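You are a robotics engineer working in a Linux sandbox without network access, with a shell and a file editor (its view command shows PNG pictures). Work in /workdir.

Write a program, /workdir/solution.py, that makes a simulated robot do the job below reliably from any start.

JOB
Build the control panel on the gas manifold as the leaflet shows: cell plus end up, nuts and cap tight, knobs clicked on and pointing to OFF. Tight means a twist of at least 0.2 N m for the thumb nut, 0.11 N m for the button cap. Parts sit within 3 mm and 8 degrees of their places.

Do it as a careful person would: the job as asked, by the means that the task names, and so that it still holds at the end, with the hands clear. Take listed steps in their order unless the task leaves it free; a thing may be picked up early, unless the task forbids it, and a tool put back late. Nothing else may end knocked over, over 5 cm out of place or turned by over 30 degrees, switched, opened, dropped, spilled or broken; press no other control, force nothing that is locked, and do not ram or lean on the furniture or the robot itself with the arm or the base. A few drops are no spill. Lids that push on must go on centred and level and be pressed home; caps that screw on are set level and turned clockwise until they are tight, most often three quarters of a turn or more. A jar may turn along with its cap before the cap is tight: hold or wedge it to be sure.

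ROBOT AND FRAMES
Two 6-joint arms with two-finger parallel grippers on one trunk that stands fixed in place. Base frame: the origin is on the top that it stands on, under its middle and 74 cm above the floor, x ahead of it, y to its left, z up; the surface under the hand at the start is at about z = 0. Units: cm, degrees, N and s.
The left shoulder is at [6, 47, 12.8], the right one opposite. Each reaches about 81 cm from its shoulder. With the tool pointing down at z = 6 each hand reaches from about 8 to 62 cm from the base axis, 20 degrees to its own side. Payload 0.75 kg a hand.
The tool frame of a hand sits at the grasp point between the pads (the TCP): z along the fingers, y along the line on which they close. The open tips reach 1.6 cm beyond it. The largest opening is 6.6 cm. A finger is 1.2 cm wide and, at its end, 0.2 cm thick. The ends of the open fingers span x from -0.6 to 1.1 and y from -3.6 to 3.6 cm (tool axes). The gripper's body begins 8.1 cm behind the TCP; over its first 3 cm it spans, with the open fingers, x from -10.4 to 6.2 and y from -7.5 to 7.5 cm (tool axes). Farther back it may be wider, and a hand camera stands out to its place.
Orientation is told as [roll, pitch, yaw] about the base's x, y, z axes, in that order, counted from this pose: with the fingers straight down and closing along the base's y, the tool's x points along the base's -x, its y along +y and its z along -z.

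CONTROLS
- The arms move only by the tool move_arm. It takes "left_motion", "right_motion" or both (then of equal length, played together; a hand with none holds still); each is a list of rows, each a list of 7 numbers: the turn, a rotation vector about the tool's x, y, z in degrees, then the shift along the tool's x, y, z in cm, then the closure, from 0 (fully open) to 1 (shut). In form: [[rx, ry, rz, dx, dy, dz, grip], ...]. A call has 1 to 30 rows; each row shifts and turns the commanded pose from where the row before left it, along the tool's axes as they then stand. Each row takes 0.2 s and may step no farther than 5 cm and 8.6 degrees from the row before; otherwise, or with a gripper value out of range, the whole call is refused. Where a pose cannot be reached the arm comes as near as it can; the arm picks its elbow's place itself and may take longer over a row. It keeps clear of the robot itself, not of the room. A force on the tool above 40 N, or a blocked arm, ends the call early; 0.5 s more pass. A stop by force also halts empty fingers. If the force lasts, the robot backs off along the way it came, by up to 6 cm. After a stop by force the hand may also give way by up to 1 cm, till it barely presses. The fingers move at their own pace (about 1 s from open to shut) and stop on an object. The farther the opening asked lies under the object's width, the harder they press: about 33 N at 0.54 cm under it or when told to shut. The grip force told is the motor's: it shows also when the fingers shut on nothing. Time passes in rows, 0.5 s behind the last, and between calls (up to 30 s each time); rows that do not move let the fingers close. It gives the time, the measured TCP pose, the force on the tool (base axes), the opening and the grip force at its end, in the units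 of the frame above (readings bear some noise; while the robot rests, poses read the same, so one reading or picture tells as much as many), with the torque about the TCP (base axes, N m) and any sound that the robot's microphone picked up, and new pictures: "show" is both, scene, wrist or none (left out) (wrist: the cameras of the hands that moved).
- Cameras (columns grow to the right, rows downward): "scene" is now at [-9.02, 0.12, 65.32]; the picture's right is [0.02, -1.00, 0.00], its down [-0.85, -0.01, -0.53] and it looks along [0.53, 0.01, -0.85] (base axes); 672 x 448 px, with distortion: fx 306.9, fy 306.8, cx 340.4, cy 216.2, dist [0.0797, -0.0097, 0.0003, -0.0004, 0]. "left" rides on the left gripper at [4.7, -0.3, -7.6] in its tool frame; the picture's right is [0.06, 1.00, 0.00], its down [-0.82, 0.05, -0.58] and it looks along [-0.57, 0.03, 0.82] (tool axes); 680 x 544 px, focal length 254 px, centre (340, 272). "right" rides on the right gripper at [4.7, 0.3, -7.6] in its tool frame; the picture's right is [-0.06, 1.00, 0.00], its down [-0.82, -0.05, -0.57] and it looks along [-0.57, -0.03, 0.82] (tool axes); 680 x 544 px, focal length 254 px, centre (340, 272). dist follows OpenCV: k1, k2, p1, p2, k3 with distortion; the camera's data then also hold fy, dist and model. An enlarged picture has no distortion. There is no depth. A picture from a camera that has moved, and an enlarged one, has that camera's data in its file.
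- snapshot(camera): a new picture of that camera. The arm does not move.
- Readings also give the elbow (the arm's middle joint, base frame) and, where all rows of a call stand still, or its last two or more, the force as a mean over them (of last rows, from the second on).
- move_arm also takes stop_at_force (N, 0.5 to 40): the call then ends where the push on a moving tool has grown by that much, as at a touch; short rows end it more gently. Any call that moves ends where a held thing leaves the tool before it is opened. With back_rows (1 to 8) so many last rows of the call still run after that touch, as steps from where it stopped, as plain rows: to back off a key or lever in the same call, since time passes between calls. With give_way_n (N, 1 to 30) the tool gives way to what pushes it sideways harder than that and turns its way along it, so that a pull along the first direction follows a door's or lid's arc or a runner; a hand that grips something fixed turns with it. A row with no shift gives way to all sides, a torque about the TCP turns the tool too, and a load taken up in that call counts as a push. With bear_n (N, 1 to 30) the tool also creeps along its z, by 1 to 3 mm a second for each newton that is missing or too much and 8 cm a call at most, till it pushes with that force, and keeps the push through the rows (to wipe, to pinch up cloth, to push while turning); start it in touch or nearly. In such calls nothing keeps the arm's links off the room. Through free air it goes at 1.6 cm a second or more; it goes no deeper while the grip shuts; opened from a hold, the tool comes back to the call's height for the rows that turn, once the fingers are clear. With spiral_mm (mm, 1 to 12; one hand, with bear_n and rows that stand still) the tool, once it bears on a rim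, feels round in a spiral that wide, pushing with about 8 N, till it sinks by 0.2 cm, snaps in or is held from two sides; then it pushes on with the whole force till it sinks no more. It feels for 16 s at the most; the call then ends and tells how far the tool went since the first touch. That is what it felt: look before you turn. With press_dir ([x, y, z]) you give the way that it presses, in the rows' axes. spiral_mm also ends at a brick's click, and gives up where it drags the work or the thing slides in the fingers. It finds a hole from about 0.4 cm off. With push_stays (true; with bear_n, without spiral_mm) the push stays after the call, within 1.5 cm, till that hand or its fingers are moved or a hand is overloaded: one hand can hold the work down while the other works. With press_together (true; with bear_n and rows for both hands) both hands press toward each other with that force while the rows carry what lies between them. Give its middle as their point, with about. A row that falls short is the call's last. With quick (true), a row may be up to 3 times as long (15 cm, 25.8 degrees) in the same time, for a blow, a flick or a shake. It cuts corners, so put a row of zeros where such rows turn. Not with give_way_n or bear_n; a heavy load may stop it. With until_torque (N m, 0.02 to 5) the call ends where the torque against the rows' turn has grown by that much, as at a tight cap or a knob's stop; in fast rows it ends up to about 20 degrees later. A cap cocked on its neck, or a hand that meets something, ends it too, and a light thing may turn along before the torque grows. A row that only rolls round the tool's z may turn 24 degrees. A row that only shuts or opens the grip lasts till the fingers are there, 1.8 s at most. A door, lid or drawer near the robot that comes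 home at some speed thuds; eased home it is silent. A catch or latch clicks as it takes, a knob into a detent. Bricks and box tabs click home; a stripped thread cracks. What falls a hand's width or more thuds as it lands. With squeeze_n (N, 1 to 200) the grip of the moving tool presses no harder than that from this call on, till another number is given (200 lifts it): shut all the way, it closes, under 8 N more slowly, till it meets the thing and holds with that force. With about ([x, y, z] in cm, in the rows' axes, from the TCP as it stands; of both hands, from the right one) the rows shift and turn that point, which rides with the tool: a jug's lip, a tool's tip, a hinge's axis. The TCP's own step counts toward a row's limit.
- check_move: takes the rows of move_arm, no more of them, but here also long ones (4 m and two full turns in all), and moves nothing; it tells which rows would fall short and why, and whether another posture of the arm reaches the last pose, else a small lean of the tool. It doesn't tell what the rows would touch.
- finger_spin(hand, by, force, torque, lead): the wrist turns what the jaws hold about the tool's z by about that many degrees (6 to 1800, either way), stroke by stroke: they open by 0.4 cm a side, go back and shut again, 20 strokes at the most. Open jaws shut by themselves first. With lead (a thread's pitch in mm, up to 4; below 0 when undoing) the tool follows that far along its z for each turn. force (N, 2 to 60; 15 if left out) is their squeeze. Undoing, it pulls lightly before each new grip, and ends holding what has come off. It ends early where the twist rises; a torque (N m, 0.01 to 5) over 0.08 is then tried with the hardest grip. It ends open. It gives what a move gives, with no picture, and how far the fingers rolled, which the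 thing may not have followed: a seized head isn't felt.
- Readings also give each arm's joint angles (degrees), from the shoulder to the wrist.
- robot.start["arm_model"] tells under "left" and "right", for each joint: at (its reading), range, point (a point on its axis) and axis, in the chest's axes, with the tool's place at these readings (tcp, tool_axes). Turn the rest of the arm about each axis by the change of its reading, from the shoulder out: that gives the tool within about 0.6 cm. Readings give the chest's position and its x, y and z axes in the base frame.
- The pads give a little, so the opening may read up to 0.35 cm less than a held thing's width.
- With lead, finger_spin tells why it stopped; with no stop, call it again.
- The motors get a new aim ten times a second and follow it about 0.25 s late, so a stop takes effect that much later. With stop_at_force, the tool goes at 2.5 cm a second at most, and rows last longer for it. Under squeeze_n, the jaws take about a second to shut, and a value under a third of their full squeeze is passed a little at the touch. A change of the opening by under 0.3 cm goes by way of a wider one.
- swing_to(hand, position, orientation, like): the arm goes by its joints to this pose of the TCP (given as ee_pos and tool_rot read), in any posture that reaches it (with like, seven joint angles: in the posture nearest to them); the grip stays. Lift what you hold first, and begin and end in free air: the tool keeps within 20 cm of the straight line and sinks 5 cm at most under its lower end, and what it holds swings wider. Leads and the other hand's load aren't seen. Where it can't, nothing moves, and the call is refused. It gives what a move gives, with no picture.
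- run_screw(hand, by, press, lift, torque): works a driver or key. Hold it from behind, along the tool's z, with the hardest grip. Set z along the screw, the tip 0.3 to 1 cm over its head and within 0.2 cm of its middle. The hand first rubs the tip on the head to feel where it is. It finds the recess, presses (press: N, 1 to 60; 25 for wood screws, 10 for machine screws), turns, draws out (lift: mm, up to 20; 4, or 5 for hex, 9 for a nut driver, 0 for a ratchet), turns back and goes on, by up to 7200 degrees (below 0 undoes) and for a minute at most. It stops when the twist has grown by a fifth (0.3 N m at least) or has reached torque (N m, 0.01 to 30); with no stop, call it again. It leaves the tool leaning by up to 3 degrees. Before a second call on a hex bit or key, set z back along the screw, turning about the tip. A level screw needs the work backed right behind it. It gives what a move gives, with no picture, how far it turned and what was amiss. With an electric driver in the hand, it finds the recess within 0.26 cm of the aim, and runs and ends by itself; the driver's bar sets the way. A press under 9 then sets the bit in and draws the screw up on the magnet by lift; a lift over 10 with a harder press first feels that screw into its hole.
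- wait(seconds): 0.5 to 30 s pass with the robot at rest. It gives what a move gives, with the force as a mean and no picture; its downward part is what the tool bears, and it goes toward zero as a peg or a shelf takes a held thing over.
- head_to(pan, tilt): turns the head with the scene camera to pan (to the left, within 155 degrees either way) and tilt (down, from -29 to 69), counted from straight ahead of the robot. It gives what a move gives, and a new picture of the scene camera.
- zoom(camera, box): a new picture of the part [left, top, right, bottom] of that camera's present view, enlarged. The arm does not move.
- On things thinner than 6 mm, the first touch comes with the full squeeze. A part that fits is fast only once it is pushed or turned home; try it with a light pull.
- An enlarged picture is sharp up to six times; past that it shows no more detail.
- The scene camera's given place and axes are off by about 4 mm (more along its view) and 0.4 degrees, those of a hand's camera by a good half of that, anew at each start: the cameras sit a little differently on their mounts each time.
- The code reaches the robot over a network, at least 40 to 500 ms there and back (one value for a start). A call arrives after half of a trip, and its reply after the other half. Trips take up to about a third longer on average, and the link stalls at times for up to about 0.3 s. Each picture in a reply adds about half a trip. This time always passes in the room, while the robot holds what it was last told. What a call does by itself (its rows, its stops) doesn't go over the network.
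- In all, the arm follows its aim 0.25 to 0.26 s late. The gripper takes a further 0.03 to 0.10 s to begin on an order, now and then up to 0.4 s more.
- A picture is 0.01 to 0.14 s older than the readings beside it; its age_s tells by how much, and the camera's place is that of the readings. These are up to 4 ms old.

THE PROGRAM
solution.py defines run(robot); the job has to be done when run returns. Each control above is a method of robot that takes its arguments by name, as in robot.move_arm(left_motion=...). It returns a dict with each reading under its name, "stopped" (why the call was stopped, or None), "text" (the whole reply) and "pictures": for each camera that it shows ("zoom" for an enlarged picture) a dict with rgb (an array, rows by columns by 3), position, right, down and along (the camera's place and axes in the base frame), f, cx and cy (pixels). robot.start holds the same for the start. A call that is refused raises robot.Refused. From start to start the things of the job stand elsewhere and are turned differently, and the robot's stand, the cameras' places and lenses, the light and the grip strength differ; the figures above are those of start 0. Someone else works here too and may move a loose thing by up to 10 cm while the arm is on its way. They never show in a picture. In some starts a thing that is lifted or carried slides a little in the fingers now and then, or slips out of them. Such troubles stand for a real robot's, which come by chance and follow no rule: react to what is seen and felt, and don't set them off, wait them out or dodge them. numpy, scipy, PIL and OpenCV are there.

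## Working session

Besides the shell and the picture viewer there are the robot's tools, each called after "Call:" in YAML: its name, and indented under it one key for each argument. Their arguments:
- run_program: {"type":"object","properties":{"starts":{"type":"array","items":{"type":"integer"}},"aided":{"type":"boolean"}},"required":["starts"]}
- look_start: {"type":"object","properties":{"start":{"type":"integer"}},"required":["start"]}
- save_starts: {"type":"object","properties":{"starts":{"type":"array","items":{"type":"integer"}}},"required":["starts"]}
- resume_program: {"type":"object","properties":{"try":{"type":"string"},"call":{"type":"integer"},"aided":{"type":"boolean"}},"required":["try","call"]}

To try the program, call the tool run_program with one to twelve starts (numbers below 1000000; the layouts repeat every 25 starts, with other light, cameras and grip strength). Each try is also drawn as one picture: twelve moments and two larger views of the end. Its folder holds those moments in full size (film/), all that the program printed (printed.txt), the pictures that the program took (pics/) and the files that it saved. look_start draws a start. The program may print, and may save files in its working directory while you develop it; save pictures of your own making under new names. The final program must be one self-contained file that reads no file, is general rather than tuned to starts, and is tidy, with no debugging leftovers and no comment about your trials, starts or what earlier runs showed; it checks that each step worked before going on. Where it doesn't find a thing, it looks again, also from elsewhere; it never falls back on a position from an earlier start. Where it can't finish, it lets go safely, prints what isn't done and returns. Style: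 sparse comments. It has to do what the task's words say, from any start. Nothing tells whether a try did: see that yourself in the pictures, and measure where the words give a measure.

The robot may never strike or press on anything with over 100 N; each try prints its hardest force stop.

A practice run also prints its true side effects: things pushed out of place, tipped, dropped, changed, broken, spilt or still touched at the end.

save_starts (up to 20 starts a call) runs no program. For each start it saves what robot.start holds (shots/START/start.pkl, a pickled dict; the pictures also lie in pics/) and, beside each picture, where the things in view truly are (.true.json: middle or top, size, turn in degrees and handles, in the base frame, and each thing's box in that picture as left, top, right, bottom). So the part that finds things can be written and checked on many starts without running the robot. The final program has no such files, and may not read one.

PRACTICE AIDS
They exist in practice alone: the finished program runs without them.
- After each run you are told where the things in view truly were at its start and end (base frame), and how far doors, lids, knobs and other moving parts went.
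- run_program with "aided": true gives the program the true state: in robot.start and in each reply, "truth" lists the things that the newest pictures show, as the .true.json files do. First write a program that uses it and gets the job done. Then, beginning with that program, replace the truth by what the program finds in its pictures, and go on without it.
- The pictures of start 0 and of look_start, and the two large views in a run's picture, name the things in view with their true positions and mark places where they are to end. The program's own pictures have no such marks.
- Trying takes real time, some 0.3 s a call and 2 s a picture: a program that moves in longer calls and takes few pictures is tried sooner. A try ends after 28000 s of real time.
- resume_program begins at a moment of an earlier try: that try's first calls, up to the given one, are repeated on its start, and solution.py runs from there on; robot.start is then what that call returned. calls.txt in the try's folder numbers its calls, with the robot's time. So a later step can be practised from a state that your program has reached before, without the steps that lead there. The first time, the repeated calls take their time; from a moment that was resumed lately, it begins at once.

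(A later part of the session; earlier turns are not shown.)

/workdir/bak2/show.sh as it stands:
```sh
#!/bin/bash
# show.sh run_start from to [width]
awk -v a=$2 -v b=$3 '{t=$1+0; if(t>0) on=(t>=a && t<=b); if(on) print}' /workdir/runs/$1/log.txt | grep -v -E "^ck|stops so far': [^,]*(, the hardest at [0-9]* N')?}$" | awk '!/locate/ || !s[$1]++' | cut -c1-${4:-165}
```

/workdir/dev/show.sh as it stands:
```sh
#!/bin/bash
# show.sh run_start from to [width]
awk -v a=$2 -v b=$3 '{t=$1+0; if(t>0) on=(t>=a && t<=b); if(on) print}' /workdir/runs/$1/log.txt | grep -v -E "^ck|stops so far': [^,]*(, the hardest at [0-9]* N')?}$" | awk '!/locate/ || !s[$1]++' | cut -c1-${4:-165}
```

Call:
run_program:
  starts: [12,13,14,15,16,17,18,19,1,6,7,9]

```text
start 12: the program ran to its end; ended at 1823 s after 1188 calls; force stops 0; side effects: none; picture: runs/023_start12/film.png
truly, at the start (base frame, cm): panel fascia middle [13.7, 5.2, 0.9], turned -88.0 degrees; gas valve middle [42.7, -30.7, 2.6], turned -64.0 degrees; dial ring middle [44.2, 38.2, 0.6], turned -149.0 degrees; gas valve middle [25.7, 1.5, 2.6], turned -48.0 degrees; dial ring middle [18.4, 42.1, 0.6], turned 79.0 degrees; gas valve middle [43.9, -0.7, 2.6], turned -164.0 degrees; dial ring middle [60.8, 36.0, 0.6], turned 118.0 degrees; gas valve middle [5.1, -26.3, 2.6], turned 101.0 degrees; dial ring middle [24.1, 34.3, 0.6], turned -133.0 degrees; igniter cell middle [12.4, -21.0, 2.5], turned 59.0 degrees; valve knob middle [59.8, 47.3, 1.3], turned -48.0 degrees; valve knob middle [45.9, 23.4, 1.3], turned 105.0 degrees; valve knob middle [46.4, 8.7, 1.3], turned 127.0 degrees; valve knob middle [26.0, 46.9, 1.3], turned 96.0 degrees; thumb nut middle [39.6, -41.7, 0.9], turned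 -4.0 degrees; thumb nut middle [49.0, -32.7, 0.9], turned 95.0 degrees
truly, at the end (base frame, cm): panel fascia middle [35.3, 4.7, 4.5], turned -90.0 degrees; dial ring middle [35.3, 18.5, 6.0], turned -175.0 degrees; gas valve middle [36.0, 18.5, 4.7], turned -89.0 degrees; dial ring middle [35.3, 4.8, 6.0], turned 129.0 degrees; gas valve middle [36.0, 11.7, 4.7], turned -90.0 degrees; dial ring middle [35.2, 11.6, 6.0], turned 30.0 degrees; gas valve middle [36.0, 4.9, 4.7], turned -90.0 degrees; dial ring middle [35.3, -1.9, 6.0], turned 132.0 degrees; valve knob middle [35.3, 18.5, 7.4], turned -90.0 degrees; valve knob middle [35.2, -1.9, 7.3], turned -91.0 degrees; valve knob middle [35.2, 11.7, 7.4], turned -92.0 degrees; valve knob middle [35.2, 4.9, 7.4], turned -90.0 degrees; thumb nut middle [35.2, -13.9, 6.3], turned 117.0 degrees; thumb nut middle [35.2, 23.5, 6.3], turned 156.0 degrees; button cap middle [35.2, -8.5, 7.0], turned -138.0 degrees; valves carton middle [65.2, -39.2, 6.0], turned -91.0 degrees
Setback: stopped in row 10 (left hand): the held thing left the tool; the commanded pose is now the measured one.
Setback: the dial ring did not stay where it was put.
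Setback: the dial ring is not in its place.
Setback: the dial ring is not in its place.
Setback: the dial ring has slid in the hand.
Setback: the knob is not in its place.
Setback: the knob is not where it was.
The panel is built.

start 13: the program ran to its end; ended at 1606 s after 978 calls; force stops 0; side effects: none; picture: runs/023_start13/film.png
truly, at the start (base frame, cm): panel fascia middle [27.1, -4.5, 0.9], turned -90.0 degrees; gas valve middle [55.4, -48.0, 2.6], turned -127.0 degrees; dial ring middle [15.5, 13.9, 0.6], turned -100.0 degrees; gas valve middle [44.8, -39.2, 2.6], turned -112.0 degrees; dial ring middle [26.6, 32.2, 0.6], turned 158.0 degrees; gas valve middle [34.3, -3.2, 2.6], turned 140.0 degrees; dial ring middle [48.8, 12.0, 0.6], turned 161.0 degrees; gas valve middle [20.1, -25.9, 2.6], turned 141.0 degrees; dial ring middle [53.4, 34.2, 0.6], turned 157.0 degrees; igniter cell middle [49.8, -23.7, 2.5], turned 61.0 degrees; valve knob middle [43.2, 27.1, 1.3], turned 3.0 degrees; valve knob middle [32.9, 23.7, 1.3], turned 96.0 degrees; valve knob middle [53.9, 20.2, 1.3], turned -106.0 degrees; valve knob middle [52.9, 43.2, 1.3], turned -75.0 degrees; thumb nut middle [48.5, -15.9, 0.9], turned -156.0 degrees; thumb nut middle [59.4, -33.5, 0.9], turned -158.0 degrees
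truly, at the end (base frame, cm): panel fascia middle [40.2, -5.1, 4.5], turned -90.0 degrees; dial ring middle [40.2, 8.5, 6.0], turned -100.0 degrees; dial ring middle [40.2, 1.8, 6.0], turned 128.0 degrees; gas valve middle [40.9, 8.6, 4.7], turned -90.0 degrees; dial ring middle [40.2, -5.0, 6.0], turned -110.0 degrees; dial ring middle [40.2, -11.8, 6.0], turned 36.0 degrees; igniter cell middle [40.2, -18.4, 4.7], turned 62.0 degrees; valve knob middle [40.2, -5.0, 7.3], turned -88.0 degrees; valve knob middle [40.2, 8.6, 7.3], turned -89.0 degrees; valve knob middle [40.1, -11.8, 7.3], turned -88.0 degrees; valve knob middle [40.2, 1.7, 7.3], turned -90.0 degrees; thumb nut middle [40.2, -23.9, 6.3], turned -34.0 degrees; thumb nut middle [40.2, 13.5, 6.3], turned 120.0 degrees; button cap middle [40.2, -18.5, 7.0], turned 162.0 degrees
Setback: the thumb nut does not get tight.
Setback: the thumb nut is not where it was.
Setback: the knob is not where it was.
The panel is built.

start 14: the program ran to its end; ended at 1639 s after 912 calls; force stops 0; side effects: none; picture: runs/023_start14/film.png
truly, at the start (base frame, cm): panel fascia middle [22.1, 4.7, 0.9], turned -90.0 degrees; gas valve middle [16.0, -31.8, 2.6], turned -135.0 degrees; dial ring middle [11.6, 20.2, 0.6], turned 95.0 degrees; gas valve middle [42.6, -16.6, 2.6], turned 10.0 degrees; dial ring middle [49.6, 31.4, 0.6], turned -9.0 degrees; gas valve middle [8.8, -10.5, 2.6], turned -93.0 degrees; dial ring middle [17.7, 32.9, 0.6], turned -145.0 degrees; gas valve middle [39.4, -28.9, 2.6], turned 45.0 degrees; dial ring middle [41.3, 53.0, 0.6], turned 149.0 degrees; igniter cell middle [47.1, -0.6, 2.5], turned -164.0 degrees; valve knob middle [26.5, 45.7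, 1.3], turned -173.0 degrees; valve knob middle [42.7, 21.9, 1.3], turned -18.0 degrees; valve knob middle [42.2, 10.4, 1.3], turned 76.0 degrees; valve knob middle [40.2, 37.8, 1.3], turned 116.0 degrees; thumb nut middle [45.1, -5.7, 0.9], turned 99.0 degrees; thumb nut middle [27.1, -42.5, 0.9], turned -140.0 degrees
truly, at the end (base frame, cm): panel fascia middle [35.2, 4.9, 4.5], turned -90.0 degrees; dial ring middle [35.3, 11.7, 6.0], turned 121.0 degrees; gas valve middle [35.9, 5.0, 4.7], turned -90.0 degrees; dial ring middle [35.3, -1.8, 6.0], turned -65.0 degrees; dial ring middle [35.3, 5.0, 6.0], turned -150.0 degrees; gas valve middle [36.0, 18.6, 4.7], turned -89.0 degrees; dial ring middle [35.2, 18.6, 6.0], turned 86.0 degrees; igniter cell middle [35.2, -8.4, 4.7], turned -177.0 degrees; valve knob middle [35.3, 18.6, 7.4], turned -89.0 degrees; valve knob middle [35.2, 5.0, 7.4], turned -89.0 degrees; valve knob middle [35.2, -1.8, 7.3], turned -90.0 degrees; valve knob middle [35.3, 11.7, 7.4], turned -91.0 degrees; thumb nut middle [35.2, 23.5, 6.3], turned 26.0 degrees; thumb nut middle [35.2, -13.9, 6.3], turned -23.0 degrees; button cap middle [35.2, -8.5, 7.0], turned -5.0 degrees; valves carton middle [65.2, -39.2, 6.0], turned -91.0 degrees
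The panel is built.

start 15: the program ran to its end; ended at 1389 s after 994 calls; force stops 0; side effects: none; picture: runs/023_start15/film.png
truly, at the start (base frame, cm): panel fascia middle [23.2, -6.9, 0.9], turned -103.0 degrees; gas valve middle [48.6, -7.3, 2.6], turned 106.0 degrees; dial ring middle [66.2, 22.7, 0.6], turned 42.0 degrees; gas valve middle [26.6, -42.7, 2.6], turned -49.0 degrees; dial ring middle [7.9, 33.2, 0.6], turned -115.0 degrees; gas valve middle [43.2, -32.4, 2.6], turned 74.0 degrees; dial ring middle [41.3, 36.6, 0.6], turned 176.0 degrees; gas valve middle [62.6, -32.9, 2.6], turned -52.0 degrees; dial ring middle [23.8, 20.2, 0.6], turned 35.0 degrees; igniter cell middle [13.0, -29.6, 2.5], turned 50.0 degrees; valve knob middle [51.7, 1.9, 1.3], turned 67.0 degrees; valve knob middle [50.1, 10.4, 1.3], turned 106.0 degrees; valve knob middle [27.3, 38.4, 1.3], turned -23.0 degrees; valve knob middle [38.8, 26.8, 1.3], turned -169.0 degrees; thumb nut middle [39.7, -46.7, 0.9], turned 180.0 degrees; thumb nut middle [50.1, -20.5, 0.9], turned -77.0 degrees
truly, at the end (base frame, cm): panel fascia middle [40.3, -5.1, 4.5], turned -90.0 degrees; dial ring middle [40.3, -5.1, 6.0], turned 9.0 degrees; dial ring middle [40.3, 8.5, 6.0], turned -115.0 degrees; dial ring middle [40.3, -11.9, 6.0], turned -60.0 degrees; dial ring middle [40.3, 1.9, 6.0], turned 43.0 degrees; valve knob middle [40.3, -5.0, 7.3], turned -91.0 degrees; valve knob middle [40.3, -11.8, 7.3], turned -90.0 degrees; valve knob middle [40.3, 8.5, 7.4], turned -87.0 degrees; valve knob middle [40.3, 1.8, 7.3], turned -91.0 degrees; thumb nut middle [40.2, -23.9, 6.3], turned -106.0 degrees; thumb nut middle [40.2, 13.5, 6.3], turned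 88.0 degrees; button cap middle [40.2, -18.5, 7.0], turned -122.0 degrees
The panel is built.

start 16: the program ran to its end; ended at 717 s after 326 calls; force stops 0; side effects: none; picture: runs/023_start16/film.png
truly, at the start (base frame, cm): panel fascia middle [29.4, 3.3, 0.9], turned -98.0 degrees; gas valve middle [48.3, -15.0, 2.6], turned 116.0 degrees; dial ring middle [9.0, 24.5, 0.6], turned -16.0 degrees; gas valve middle [13.5, -23.1, 2.6], turned -114.0 degrees; dial ring middle [32.7, 39.9, 0.6], turned 53.0 degrees; gas valve middle [67.7, -23.7, 2.6], turned 179.0 degrees; dial ring middle [63.1, 31.7, 0.6], turned -104.0 degrees; gas valve middle [46.5, -39.9, 2.6], turned -30.0 degrees; dial ring middle [18.0, 26.2, 0.6], turned -58.0 degrees; igniter cell middle [34.3, -40.7, 2.5], turned 70.0 degrees; valve knob middle [45.1, 37.4, 1.3], turned -100.0 degrees; valve knob middle [17.2, 16.1, 1.3], turned 46.0 degrees; valve knob middle [51.4, 26.5, 1.3], turned -137.0 degrees; valve knob middle [48.6, 3.7, 1.3], turned -23.0 degrees; thumb nut middle [20.1, -33.1, 0.9], turned 164.0 degrees; thumb nut middle [48.5, -7.5, 0.9], turned 157.0 degrees
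truly, at the end (base frame, cm): panel fascia middle [29.5, 3.3, 0.9], turned -98.0 degrees; gas valve middle [40.9, 6.7, 4.7], turned -90.0 degrees; dial ring middle [9.0, 24.5, 0.6], turned -16.0 degrees; gas valve middle [40.9, -0.1, 4.7], turned -90.0 degrees; dial ring middle [32.7, 39.9, 0.6], turned 53.0 degrees; gas valve middle [67.7, -23.7, 2.6], turned 179.0 degrees; dial ring middle [63.1, 31.7, 0.6], turned -104.0 degrees; gas valve middle [40.9, -6.8, 4.7], turned -90.0 degrees; dial ring middle [18.0, 26.2, 0.6], turned -58.0 degrees; igniter cell middle [34.3, -40.7, 2.5], turned 70.0 degrees; valve knob middle [45.1, 37.4, 1.3], turned -100.0 degrees; valve knob middle [17.2, 16.1, 1.3], turned 46.0 degrees; valve knob middle [51.4, 26.5, 1.3], turned -137.0 degrees; valve knob middle [48.6, 3.7, 1.3], turned -23.0 degrees; thumb nut middle [20.1, -33.1, 0.9], turned 164.0 degrees; thumb nut middle [48.5, -7.5, 0.9], turned 157.0 degrees
Setback: the grip missed the valve.
Setback: stopped in row 7 (right hand): the held thing left the tool; the commanded pose is now the measured one.
Setback: stopped in row 9 (left hand): the held thing left the tool; the commanded pose is now the measured one.
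Setback: the valve is not where it was.
Setback: no valve can be taken.
Setback: no valve can be taken.
Setback: no valve can be taken.
Setback: no valve can be taken.
Setback: no valve can be taken.
Setback: no valve can be taken.
Setback: no valve can be taken.
Setback: no valve can be taken.
Setback: no valve can be taken.
Setback: no valve can be taken.
Setback: no valve can be taken.
Not fitted: 1 x valve, 1 x fascia, 2 x thumb nut, 4 x dial ring, 4 x knob, 1 x cell, 1 x button cap.

start 17: the program ran to its end; ended at 1674 s after 928 calls; force stops 0; side effects: none; picture: runs/023_start17/film.png
truly, at the start (base frame, cm): panel fascia middle [14.1, 4.4, 0.9], turned -101.0 degrees; gas valve middle [49.0, -46.0, 2.6], turned -111.0 degrees; dial ring middle [41.3, 38.0, 0.6], turned -142.0 degrees; gas valve middle [49.4, -33.6, 2.6], turned -121.0 degrees; dial ring middle [23.0, 30.7, 0.6], turned -112.0 degrees; gas valve middle [29.9, -41.1, 2.6], turned -174.0 degrees; dial ring middle [34.0, 4.2, 0.6], turned 9.0 degrees; gas valve middle [53.8, -9.0, 2.6], turned 177.0 degrees; dial ring middle [51.6, 7.4, 0.6], turned 101.0 degrees; igniter cell middle [31.5, -6.2, 2.5], turned 172.0 degrees; valve knob middle [32.5, 12.3, 1.3], turned -69.0 degrees; valve knob middle [25.1, 44.2, 1.3], turned 95.0 degrees; valve knob middle [26.1, 3.5, 1.3], turned 78.0 degrees; valve knob middle [53.8, 30.1, 1.3], turned -154.0 degrees; thumb nut middle [52.2, -2.3, 0.9], turned -164.0 degrees; thumb nut middle [47.8, -11.7, 0.9], turned 14.0 degrees
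truly, at the end (base frame, cm): panel fascia middle [40.2, -0.1, 4.5], turned -90.0 degrees; dial ring middle [40.2, -6.8, 6.0], turned -52.0 degrees; gas valve middle [40.9, 6.8, 4.7], turned -90.0 degrees; dial ring middle [40.2, 13.6, 6.0], turned -141.0 degrees; dial ring middle [40.2, 6.9, 6.0], turned 129.0 degrees; gas valve middle [40.9, 13.5, 4.7], turned -90.0 degrees; dial ring middle [40.2, 0.0, 6.0], turned 105.0 degrees; igniter cell middle [40.2, -13.5, 4.7], turned 179.0 degrees; valve knob middle [40.2, 13.5, 7.3], turned -90.0 degrees; valve knob middle [40.2, 0.0, 7.3], turned -88.0 degrees; valve knob middle [40.1, -6.8, 7.3], turned -90.0 degrees; valve knob middle [40.2, 6.8, 7.3], turned -90.0 degrees; thumb nut middle [40.2, -18.9, 6.3], turned -108.0 degrees; thumb nut middle [40.2, 18.5, 6.3], turned 153.0 degrees; button cap middle [40.2, -13.5, 7.0], turned 89.0 degrees
The panel is built.

start 18: the program ran to its end; ended at 1863 s after 1051 calls; force stops 0; side effects: none; picture: runs/023_start18/film.png
truly, at the start (base frame, cm): panel fascia middle [14.2, 0.9, 0.9], turned -81.0 degrees; gas valve middle [31.2, -10.7, 2.6], turned -113.0 degrees; dial ring middle [53.7, 41.4, 0.6], turned -8.0 degrees; gas valve middle [20.3, -42.1, 2.6], turned 33.0 degrees; dial ring middle [28.0, 47.2, 0.6], turned -117.0 degrees; gas valve middle [32.5, -22.7, 2.6], turned -62.0 degrees; dial ring middle [31.9, -1.0, 0.6], turned -7.0 degrees; gas valve middle [57.0, -27.6, 2.6], turned -136.0 degrees; dial ring middle [46.5, 30.7, 0.6], turned -91.0 degrees; igniter cell middle [23.2, -12.9, 2.5], turned 0.0 degrees; valve knob middle [39.4, 31.4, 1.3], turned 140.0 degrees; valve knob middle [48.1, 13.3, 1.3], turned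 -139.0 degrees; valve knob middle [30.6, 13.3, 1.3], turned 57.0 degrees; valve knob middle [40.6, 44.7, 1.3], turned -69.0 degrees; thumb nut middle [48.7, -11.6, 0.9], turned -44.0 degrees; thumb nut middle [48.6, -2.8, 0.9], turned -13.0 degrees
truly, at the end (base frame, cm): panel fascia middle [40.2, -0.1, 4.5], turned -90.0 degrees; gas valve middle [40.9, 6.8, 4.7], turned -90.0 degrees; dial ring middle [40.2, -6.9, 6.0], turned 172.0 degrees; gas valve middle [40.8, 0.0, 4.7], turned -91.0 degrees; dial ring middle [40.3, 13.7, 6.0], turned 141.0 degrees; gas valve middle [40.9, -6.9, 4.7], turned -89.0 degrees; dial ring middle [40.3, 6.8, 6.0], turned -36.0 degrees; gas valve middle [41.0, 13.6, 4.7], turned -90.0 degrees; dial ring middle [40.2, 0.0, 6.0], turned -117.0 degrees; igniter cell middle [40.2, -13.4, 4.7], turned -33.0 degrees; valve knob middle [40.2, 6.7, 7.4], turned -90.0 degrees; valve knob middle [40.2, -6.9, 7.4], turned -87.0 degrees; valve knob middle [40.1, 0.0, 7.3], turned -90.0 degrees; valve knob middle [40.3, 13.6, 7.3], turned -89.0 degrees; thumb nut middle [40.2, 18.5, 6.3], turned -67.0 degrees; thumb nut middle [40.2, -18.9, 6.3], turned -4.0 degrees
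Setback: stopped in row 16 (left hand): the held thing left the tool; the commanded pose is now the measured one.
Setback: the dial ring is not in its place.
Setback: the dial ring is not where it was.
Setback: stopped in row 8 (left hand): the held thing left the tool; the commanded pose is now the measured one.
The panel is built.

start 19: the program ran to its end; ended at 1612 s after 1103 calls; force stops 0; side effects: none; picture: runs/023_start19/film.png
truly, at the start (base frame, cm): panel fascia middle [13.6, -1.3, 0.9], turned 96.0 degrees; gas valve middle [41.9, -40.9, 2.6], turned -23.0 degrees; dial ring middle [47.8, 9.8, 0.6], turned 50.0 degrees; gas valve middle [30.8, -17.9, 2.6], turned 22.0 degrees; dial ring middle [14.7, 35.5, 0.6], turned -12.0 degrees; gas valve middle [26.0, -1.4, 2.6], turned -21.0 degrees; dial ring middle [23.4, 19.3, 0.6], turned 29.0 degrees; gas valve middle [47.9, -22.0, 2.6], turned -78.0 degrees; dial ring middle [32.0, 20.5, 0.6], turned 172.0 degrees; igniter cell middle [44.6, -28.5, 2.5], turned 130.0 degrees; valve knob middle [26.9, 10.6, 1.3], turned -40.0 degrees; valve knob middle [35.6, 36.7, 1.3], turned 163.0 degrees; valve knob middle [46.9, 41.3, 1.3], turned 149.0 degrees; valve knob middle [49.4, 24.4, 1.3], turned -7.0 degrees; thumb nut middle [46.5, 2.9, 0.9], turned -11.0 degrees; thumb nut middle [53.5, -34.0, 0.9], turned 113.0 degrees
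truly, at the end (base frame, cm): panel fascia middle [40.1, -0.2, 4.5], turned -90.0 degrees; dial ring middle [40.1, -6.9, 6.0], turned -40.0 degrees; gas valve middle [40.9, -6.9, 4.7], turned -90.0 degrees; dial ring middle [40.1, 13.5, 6.0], turned -10.0 degrees; gas valve middle [41.0, 6.7, 4.7], turned -90.0 degrees; dial ring middle [40.1, -0.1, 6.0], turned 28.0 degrees; gas valve middle [40.9, 13.5, 4.7], turned -90.0 degrees; dial ring middle [40.2, 6.7, 6.0], turned 172.0 degrees; igniter cell middle [40.2, -13.5, 4.7], turned 153.0 degrees; valve knob middle [40.3, 6.7, 7.4], turned -87.0 degrees; valve knob middle [40.2, 13.5, 7.3], turned -91.0 degrees; valve knob middle [40.2, -6.9, 7.3], turned -90.0 degrees; valve knob middle [40.2, 0.0, 7.3], turned -89.0 degrees; thumb nut middle [40.2, 18.5, 6.3], turned 27.0 degrees; thumb nut middle [40.2, -18.9, 6.3], turned -131.0 degrees; button cap middle [40.2, -13.5, 7.0], turned 34.0 degrees
Setback: stopped in row 8 (right hand): the held thing left the tool; the commanded pose is now the measured one.
Setback: stopped in row 4 (right hand): the force on the tool changed by as much as was asked; the commanded pose now lies on the row's line, as far along as the tool got.
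Setback: stopped in row 4 (left hand): the force on the tool changed by as much as was asked; the commanded pose now lies on the row's line, as far along as the tool got.
Setback: there is no free way.
Setback: there is no free way.
Setback: there is no free way.
Setback: there is no free way.
The panel is built.

start 1: the program ran to its end; ended at 1260 s after 865 calls; force stops 0; side effects: none; picture: runs/023_start1/film.png
truly, at the start (base frame, cm): panel fascia middle [11.2, 14.5, 0.9], turned -84.0 degrees; gas valve middle [45.8, -12.5, 2.6], turned -96.0 degrees; dial ring middle [48.7, 38.7, 0.6], turned -172.0 degrees; gas valve middle [47.4, -37.0, 2.6], turned 30.0 degrees; dial ring middle [41.1, 39.9, 0.6], turned 180.0 degrees; gas valve middle [38.8, 2.8, 2.6], turned 31.0 degrees; dial ring middle [39.2, 48.2, 0.6], turned -28.0 degrees; gas valve middle [22.7, 5.2, 2.6], turned 177.0 degrees; dial ring middle [41.8, 28.7, 0.6], turned 117.0 degrees; igniter cell middle [46.7, 8.9, 2.5], turned 91.0 degrees; valve knob middle [20.5, 13.4, 1.3], turned 55.0 degrees; valve knob middle [31.9, 37.2, 1.3], turned 122.0 degrees; valve knob middle [26.2, 48.2, 1.3], turned 118.0 degrees; valve knob middle [59.9, 37.8, 1.3], turned 39.0 degrees; thumb nut middle [13.3, -10.9, 0.9], turned -174.0 degrees; thumb nut middle [51.2, -29.2, 0.9], turned -163.0 degrees
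truly, at the end (base frame, cm): panel fascia middle [35.3, 4.7, 4.5], turned -90.0 degrees; gas valve middle [35.9, 18.5, 4.7], turned -90.0 degrees; dial ring middle [35.2, -2.0, 6.0], turned 127.0 degrees; dial ring middle [35.3, 18.5, 6.0], turned 150.0 degrees; gas valve middle [36.0, -1.9, 4.7], turned -90.0 degrees; dial ring middle [35.3, 4.8, 6.0], turned -88.0 degrees; gas valve middle [36.0, 11.7, 4.7], turned -89.0 degrees; dial ring middle [35.3, 11.7, 6.0], turned 57.0 degrees; igniter cell middle [35.1, -8.4, 4.7], turned 69.0 degrees; valve knob middle [35.3, 11.7, 7.3], turned -88.0 degrees; valve knob middle [35.3, -1.9, 7.3], turned -91.0 degrees; valve knob middle [35.2, 18.5, 7.3], turned -90.0 degrees; valve knob middle [35.3, 4.9, 7.3], turned -89.0 degrees; thumb nut middle [35.2, 23.5, 6.3], turned 54.0 degrees; thumb nut middle [35.2, -13.9, 6.3], turned -141.0 degrees; button cap middle [35.2, -8.5, 7.0], turned -148.0 degrees
Setback: the knob is not where it was.
The panel is built.

start 6: the program ran to its end; ended at 1707 s after 1092 calls; force stops 1, the hardest at 40 N; side effects: none; picture: runs/023_start6/film.png
truly, at the start (base frame, cm): panel fascia middle [25.8, 2.8, 0.9], turned -89.0 degrees; gas valve middle [6.4, -28.9, 2.6], turned 117.0 degrees; dial ring middle [13.1, 31.5, 0.6], turned 99.0 degrees; gas valve middle [43.6, -5.4, 2.6], turned 66.0 degrees; dial ring middle [42.5, 27.2, 0.6], turned -116.0 degrees; gas valve middle [35.9, -39.3, 2.6], turned -117.0 degrees; dial ring middle [44.5, 10.3, 0.6], turned 114.0 degrees; gas valve middle [24.5, -35.5, 1.9], turned -15.0 degrees; dial ring middle [30.8, 31.1, 0.6], turned 51.0 degrees; igniter cell middle [12.2, -6.8, 2.5], turned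 -146.0 degrees; valve knob middle [45.3, 35.8, 1.3], turned -109.0 degrees; valve knob middle [47.1, 49.0, 1.3], turned 105.0 degrees; valve knob middle [14.6, 22.8, 1.3], turned 126.0 degrees; valve knob middle [54.3, 39.5, 1.3], turned -111.0 degrees; thumb nut middle [51.4, -27.1, 0.9], turned 113.0 degrees; thumb nut middle [37.7, -21.3, 0.9], turned 33.0 degrees
truly, at the end (base frame, cm): panel fascia middle [35.1, 4.9, 4.5], turned -90.0 degrees; dial ring middle [35.2, 5.0, 6.0], turned 80.0 degrees; dial ring middle [35.1, -1.8, 6.0], turned -174.0 degrees; gas valve middle [35.9, 5.0, 4.7], turned -91.0 degrees; dial ring middle [35.2, 18.5, 6.0], turned 116.0 degrees; dial ring middle [35.1, 11.8, 6.0], turned 20.0 degrees; valve knob middle [35.3, 18.5, 7.4], turned -90.0 degrees; valve knob middle [35.2, -1.8, 7.3], turned -90.0 degrees; valve knob middle [35.2, 5.0, 7.3], turned -90.0 degrees; valve knob middle [35.2, 11.7, 7.4], turned -89.0 degrees; thumb nut middle [35.2, 23.5, 6.3], turned 103.0 degrees; thumb nut middle [35.2, -13.9, 6.3], turned 106.0 degrees; button cap middle [35.2, -8.5, 7.0], turned 77.0 degrees; valves carton middle [65.2, -39.2, 6.0], turned -91.0 degrees
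Setback: the knob is not in its place.
Setback: there is no free way.
Setback: the manifold does not look as it should.
Setback: the knob is not where it was.
The panel is built.

start 7: the program ran to its end; ended at 1586 s after 983 calls; force stops 0; side effects: none; picture: runs/023_start7/film.png
truly, at the start (base frame, cm): panel fascia middle [17.5, -1.4, 0.9], turned -82.0 degrees; gas valve middle [47.9, 0.5, 2.6], turned 115.0 degrees; dial ring middle [51.2, 47.9, 0.6], turned -135.0 degrees; gas valve middle [30.3, -5.4, 2.6], turned 11.0 degrees; dial ring middle [57.9, 21.9, 0.6], turned 40.0 degrees; gas valve middle [30.1, -41.8, 2.6], turned 136.0 degrees; dial ring middle [17.7, 26.8, 0.6], turned -134.0 degrees; gas valve middle [49.2, -18.4, 2.6], turned -85.0 degrees; dial ring middle [29.3, 21.0, 0.6], turned -115.0 degrees; igniter cell middle [36.0, 3.6, 2.5], turned 110.0 degrees; valve knob middle [36.0, 31.8, 1.3], turned 18.0 degrees; valve knob middle [19.4, 36.7, 1.3], turned 22.0 degrees; valve knob middle [51.2, 30.8, 1.3], turned -124.0 degrees; valve knob middle [28.1, 33.1, 1.3], turned -51.0 degrees; thumb nut middle [39.5, -43.2, 0.9], turned 70.0 degrees; thumb nut middle [28.7, -12.7, 0.9], turned -18.0 degrees
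truly, at the end (base frame, cm): panel fascia middle [40.3, -0.1, 4.5], turned -90.0 degrees; gas valve middle [41.0, -6.9, 4.7], turned -90.0 degrees; dial ring middle [40.2, -6.9, 6.0], turned -44.0 degrees; gas valve middle [40.9, 13.6, 4.7], turned -90.0 degrees; dial ring middle [40.2, 0.0, 6.0], turned 8.0 degrees; dial ring middle [40.3, 6.6, 6.0], turned -131.0 degrees; gas valve middle [41.0, 6.7, 4.7], turned -90.0 degrees; dial ring middle [40.2, 13.6, 6.0], turned -116.0 degrees; igniter cell middle [40.2, -13.5, 4.7], turned 166.0 degrees; valve knob middle [40.3, -6.9, 7.3], turned -88.0 degrees; valve knob middle [40.1, 13.6, 7.4], turned -90.0 degrees; valve knob middle [40.2, 0.0, 7.3], turned -92.0 degrees; valve knob middle [40.3, 6.7, 7.3], turned -89.0 degrees; thumb nut middle [40.2, -18.9, 6.3], turned 177.0 degrees; thumb nut middle [40.2, 18.5, 6.3], turned 84.0 degrees; button cap middle [15.2, -34.6, 1.2], turned -168.0 degrees
Setback: the cell does not go in.
Setback: right hand out of reach, approached as far as the arm can.
Setback: right hand out of reach, approached as far as the arm can.
Setback: right hand out of reach, approached as far as the arm can.
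Setback: right hand out of reach, approached as far as the arm can.
Setback: right hand out of reach, approached as far as the arm can.
Setback: right hand out of reach, approached as far as the arm can.
Setback: right hand out of reach, approached as far as the arm can.
Setback: right hand out of reach, approached as far as the arm can.
Setback: right hand out of reach, approached as far as the arm can.
Not fitted: 1 x button cap.

start 9: the program ran to its end; ended at 1627 s after 1134 calls; force stops 0; side effects: none; picture: runs/023_start9/film.png
truly, at the start (base frame, cm): panel fascia middle [14.0, -5.7, 0.9], turned 91.0 degrees; gas valve middle [23.8, -21.0, 2.6], turned 18.0 degrees; dial ring middle [29.9, 18.6, 0.6], turned 133.0 degrees; gas valve middle [55.6, -35.5, 2.6], turned -96.0 degrees; dial ring middle [31.8, 35.3, 0.6], turned -107.0 degrees; gas valve middle [47.6, -11.6, 2.6], turned -70.0 degrees; dial ring middle [62.9, 37.1, 0.6], turned -109.0 degrees; gas valve middle [55.8, -40.4, 2.6], turned 85.0 degrees; dial ring middle [48.3, 25.4, 0.6], turned 67.0 degrees; igniter cell middle [49.3, -16.9, 2.5], turned -11.0 degrees; valve knob middle [50.7, 1.0, 1.3], turned 85.0 degrees; valve knob middle [47.2, 7.7, 1.3], turned -165.0 degrees; valve knob middle [37.5, 24.8, 1.3], turned -4.0 degrees; valve knob middle [43.9, 43.1, 1.3], turned 120.0 degrees; thumb nut middle [28.4, -1.7, 0.9], turned -16.0 degrees; thumb nut middle [27.7, -10.9, 0.9], turned 142.0 degrees
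truly, at the end (base frame, cm): panel fascia middle [40.3, -0.2, 4.5], turned -90.0 degrees; dial ring middle [40.3, 13.5, 6.0], turned 131.0 degrees; dial ring middle [40.2, 6.7, 6.0], turned -136.0 degrees; dial ring middle [40.3, -6.9, 6.0], turned 102.0 degrees; dial ring middle [40.2, 0.0, 6.0], turned 39.0 degrees; valve knob middle [40.2, -6.8, 7.3], turned -89.0 degrees; valve knob middle [40.3, 13.5, 7.3], turned -93.0 degrees; valve knob middle [40.2, 6.7, 7.4], turned -87.0 degrees; valve knob middle [40.2, -0.1, 7.3], turned -90.0 degrees; thumb nut middle [40.2, 18.5, 6.3], turned 93.0 degrees; thumb nut middle [40.2, -18.9, 6.3], turned -131.0 degrees; button cap middle [40.2, -13.5, 7.0], turned -92.0 degrees
Setback: stopped in row 8 (right hand): the held thing left the tool; the commanded pose is now the measured one.
Setback: there is no free way.
Setback: there is no free way.
Setback: there is no free way.
Setback: there is no free way.
Setback: there is no free way.
The panel is built.
```

```bash
cd /workdir/dev; grep -n -E "TROUBLE|PLAN|LOOSE" ../runs/023_start16/log.txt | cut -c1-230 | head -24; echo; ./show.sh 023_start7 1290 1500 200 | head -60
```

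```text
3:   LOOSE [('fascia', 29, 3, 1.6), ('nut', 48, -8, 2.0), ('nut', 20, -33, 1.9), ('knob', 51, 26, 1.9), ('knob', 45, 37, 1.8), ('knob', 48, 4, 1.8), ('cap', 51, -33, 1.8), ('knob', 17, 16, 1.8), ('cell', 34, -41, 1.7), ('valve', 4
5: 101.7     PLAN valve right [ 45.64 -40.43   2.6 ] 1.0 -> None cost 0.6 width 2.4 lean 0
22: 171.5     PLAN valve right [ 67.03 -22.99   2.6 ] 1.0 -> (array([17.9,  0.5,  0. ]), np.float64(1.0)) cost 12.8 width 0.7 lean 45
26: 196.9     TROUBLE the grip missed the valve
27:   LOOSE [('fascia', 29, 3, 1.6), ('nut', 48, -8, 2.0), ('nut', 20, -33, 1.9), ('cap', 51, -33, 1.8), ('knob', 45, 37, 1.8), ('knob', 51, 26, 1.8), ('knob', 48, 4, 1.8), ('knob', 17, 16, 1.8), ('cell', 34, -41, 1.7), ('ring', 1
33: 239.2     PLAN valve right [ 48.37 -14.7    2.6 ] 1.0 -> None cost 1.1 width 2.4 lean 0
39: 261.4     TROUBLE stopped in row 7 (right hand): the held thing left the tool; the commanded pose is now the measured one
40:   LOOSE [('valve', 67, -23, 1.9), ('fascia', 29, 3, 1.6), ('nut', 48, -8, 1.9), ('nut', 20, -33, 1.9), ('cap', 51, -33, 1.8), ('knob', 45, 37, 1.8), ('knob', 51, 26, 1.8), ('knob', 48, 4, 1.8), ('knob', 17, 16, 1.8), ('cell', 
43: 271.8     PLAN valve right [ 12.59 -22.78   2.6 ] 1.0 -> None cost 0.9 width 2.4 lean 8
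60: 341.8     PLAN valve right [ 48.9  -18.76   1.12] -0.0 -> (array([19.69,  2.38,  1.12]), np.float64(-0.0)) cost 13.3 width 3.8 lean 0
63: 347.5     PLAN valve right [ 49.16 -18.81   0.91] -0.0 -> (array([19.58,  2.48,  1.12]), np.float64(-0.0)) cost 13.5 width 3.8 lean 7
72: 390.7     PLAN valve left [18.02  0.71  0.69] -0.0 -> (array([17.9,  0.5,  0. ]), np.float64(1.0)) cost 8.6 width 3.8 lean 38
78: 414.5     TROUBLE stopped in row 9 (left hand): the held thing left the tool; the commanded pose is now the measured one
79:   LOOSE [('valve', 67, -23, 1.9), ('fascia', 29, 3, 1.6), ('nut', 48, -8, 1.9), ('nut', 20, -33, 1.9), ('knob', 45, 37, 1.8), ('knob', 51, 26, 1.8), ('knob', 48, 4, 1.8), ('cap', 51, -33, 1.8), ('cell', 34, -41, 1.8), ('knob',
82: 426.6     PLAN valve left [24.05  3.93  1.12] -0.0 -> (array([26.3, 31.1,  0. ]), np.float64(1.0)) cost 10.4 width 2.4 lean 45
84: 449.6     TROUBLE the valve is not where it was
85:   LOOSE [('valve', 67, -23, 1.9), ('fascia', 29, 3, 1.6), ('nut', 48, -8, 2.0), ('nut', 20, -33, 1.9), ('knob', 45, 37, 1.8), ('knob', 48, 4, 1.8), ('knob', 51, 26, 1.8), ('cap', 51, -33, 1.8), ('knob', 17, 16, 1.8), ('cell', 
91: 501.5     PLAN valve left [23.24  4.01  2.21] 0.8 -> None cost 2.2 width 2.4 lean 30
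108: 565.4     TROUBLE no valve can be taken
109:   LOOSE [('valve', 67, -23, 1.9), ('fascia', 29, 3, 1.6), ('nut', 48, -8, 2.0), ('nut', 20, -33, 1.9), ('knob', 45, 37, 1.9), ('cap', 51, -33, 1.8), ('knob', 51, 26, 1.8), ('knob', 48, 4, 1.8), ('knob', 17, 16, 1.8), ('cell',
112: 578.8     TROUBLE no valve can be taken
113:   LOOSE [('valve', 67, -23, 1.9), ('fascia', 29, 3, 1.6), ('nut', 48, -8, 2.0), ('nut', 20, -33, 1.9), ('knob', 45, 37, 1.8), ('knob', 48, 4, 1.8), ('knob', 51, 26, 1.8), ('knob', 17, 16, 1.8), ('cap', 51, -33, 1.8), ('cell',
116: 578.8     TROUBLE no valve can be taken
117:   LOOSE [('valve', 67, -23, 1.9), ('fascia', 29, 3, 1.6), ('nut', 48, -8, 1.9), ('nut', 20, -33, 1.9), ('knob', 45, 37, 1.8), ('knob', 51, 26, 1.8), ('knob', 48, 4, 1.8), ('cap', 51, -33, 1.8), ('knob', 17, 16, 1.8), ('cell',

1296.8     lowered [ 0.13  0.02  4.39 -0.17  0.41 -0.26] [-0.5 -2.7  7.8] 4
1296.8 #169 hand 0.91 [-0.08 -0.01  0.03  0.1  -0.85 -0.21] 1.26
       call 796 move_arm {'bear_n': 7, 'spiral_mm': 3} {'the right tool went since the first touch': [-0.21, -0.07, -0.3]}
1315.4     lowered [ 0.14  0.26  4.12  0.74 -0.8   0.79] [-0.5 -1.   7.3] 1
1315.4     inserted cell [ 0.14  0.26  4.12  0.74 -0.8   0.79] []
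1315.4 #170 hand 0.92 [-0.73 -0.04 -0.12  0.52 -9.16 -0.56] 1.26
1318.2     relaxed 4.47 [ 0.68  0.68  4.5   5.08 -8.99  1.52] [-0.9 -2.7  1.5]
1319.8     TROUBLE the cell does not go in
1325.7 #171 hand 0.92 [-0.    0.    0.   -0.02 -0.01  0.02] 1.26
1332.3     lowered [ 0.16  0.05  0.01  0.1  -0.2  -0.15] [-1.1 -1.6 11.5] 4
1336.6 #172 look cell 1.78 [ 0.02 -0.04  0.05  0.    0.    0.02]
   LOOSE [('cap', 15, -35, 1.8), ('cell', 28, -19, 1.6)]
1345.2 #173 scene
1345.2     PLAN cell right [ 27.81 -19.12   2.5 ] 1.0 -> None cost 0.1 width 1.42 lean 0
1355.5 #174 look cell 1.53 [0.28 0.26 0.06 0.   0.   0.01]
1359.2 #175 look cell 1.63 [-0.04 -0.02 -0.05  0.    0.    0.03]
1365.4     grip [-0.03 -0.04 -0.2 ] 1.29 28.4 [-0.8 -1.9  2. ]
1367.0 #176 hand 0.92 [ 0.01 -0.03 -0.01  0.47 -0.17  0.  ] 1.29
1371.4 #177 hand 0.93 [ 0.    0.    0.   -0.03  0.01 -0.  ] 1.29
1371.4 #178 site 0.72 [ 0.01  0.01 -0.04  0.    0.06  0.07]
1376.5 #179 hand 0.92 [ 0.05  0.01  0.01 -0.11  0.69  0.01] 1.29
1376.5     hover [-0.03  0.08 -0.07  0.32 -0.69  0.08] [0.2 1.1 1.7]
1396.7     lowered [-0.03  0.02  1.11  0.02  0.75  0.02] [-1.1 -0.5  1.5] 17
1396.7 #180 hand 0.88 [-0.04  0.01  0.   -0.08 -0.51  0.  ] 1.29
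1396.7     inserted cell [0.   0.05 1.11 0.44 0.45 0.01] []
1396.7 #181 hand 0.9 [ 0.    0.   -0.   -0.05  0.03  0.  ] 1.29
1398.7     relaxed 1.11 [-0.04  0.06  1.09  0.53  0.58 -0.09] [ 0.  -1.3 -1.1]
1403.0 #182 site 0.65 [ 0.02 -0.    0.1   0.07 -0.09  0.05]
1403.0 #183 fitted cell 0.82 [-0.05  0.    0.11  1.05 -0.41 -0.  ]
1403.0     PLAN button cap right [ 14.53 -34.72   1.17] 1.0 -> None cost 1.4 width 3.15 lean 0
1407.9 #184 look button cap 1.73 [ 0.67  0.18 -0.01  0.   -0.   -0.  ]
1411.6 #185 look button cap 1.73 [-0.02 -0.03 -0.04  0.   -0.   -0.01]
       call 866 move_arm {'stop_at_force': 14} {'right hand out of reach, approached as far as the arm can': "row 2 (row 2: the arm would meet the robot's body; short by 0.3 cm and 0.0 degrees)"}
1413.3     TROUBLE right hand out of reach, approached as far as the arm can
   LOOSE [('cap', 15, -35, 1.8)]
1421.4 #186 scene
1421.4     PLAN button cap right [ 14.53 -34.72   1.17] 1.0 -> None cost 1.5 width 3.15 lean 0
1428.7 #187 look button cap 1.74 [ 0.66  0.16  0.    0.   -0.   -0.  ]
1432.3 #188 look button cap 1.73 [-0.    0.01 -0.06  0.   -0.   -0.01]
       call 880 move_arm {'stop_at_force': 14} {'right hand out of reach, approached as far as the arm can': "row 2 (row 2: the arm would meet the robot's body; short by 0.7 cm and 0.0 degrees)"}
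1434.0     TROUBLE right hand out of reach, approached as far as the arm can
   LOOSE [('cap', 15, -35, 1.8)]
1442.1 #189 scene
1442.1     PLAN button cap right [ 14.53 -34.72   1.17] 1.0 -> None cost 1.7 width 3.15 lean 0
1449.4 #190 look button cap 1.73 [ 0.64  0.17  0.    0.   -0.   -0.  ]
1453.1 #191 look button cap 1.72 [ 0.    0.01 -0.07  0.   -0.   -0.01]
       call 894 move_arm {'stop_at_force': 14} {'right hand out of reach, approached as far as the arm can': "row 1 (row 1: the arm would meet the robot's body; short by 0.5 cm and 0.0 degrees)"}
1454.6     TROUBLE right hand out of reach, approached as far as the arm can
   LOOSE [('cap', 15, -35, 1.8)]
1462.7 #192 scene
1462.7     PLAN button cap right [ 14.53 -34.72   1.17] 1.0 -> None cost 2.1 width 3.15 lean 0
1469.8 #193 look button cap 1.73 [ 0.66  0.17 -0.01  0.   -0.   -0.  ]
1473.5 #194 look button cap 1.71 [-0.01 -0.01 -0.06  0.   -0.   -0.01]
       call 908 move_arm {'stop_at_force': 14} {'right hand out of reach, approached as far as the arm can': "row 2 (row 2: the arm would meet the robot's body; short by 0.7 cm and 0.0 degrees)"}
1475.2     TROUBLE right hand out of reach, approached as far as the arm can
   LOOSE [('cap', 15, -35, 1.8)]
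1483.3 #195 scene
1483.3     PLAN button cap right [ 14.53 -34.72   1.17] 1.0 -> None cost 2.4 width 3.15 lean 0
1490.5 #196 look button cap 1.74 [ 0.66  0.15  0.    0.   -0.   -0.  ]
1494.0 #197 look button cap 1.72 [-0.01 -0.   -0.06  0.   -0.   -0.01]
```

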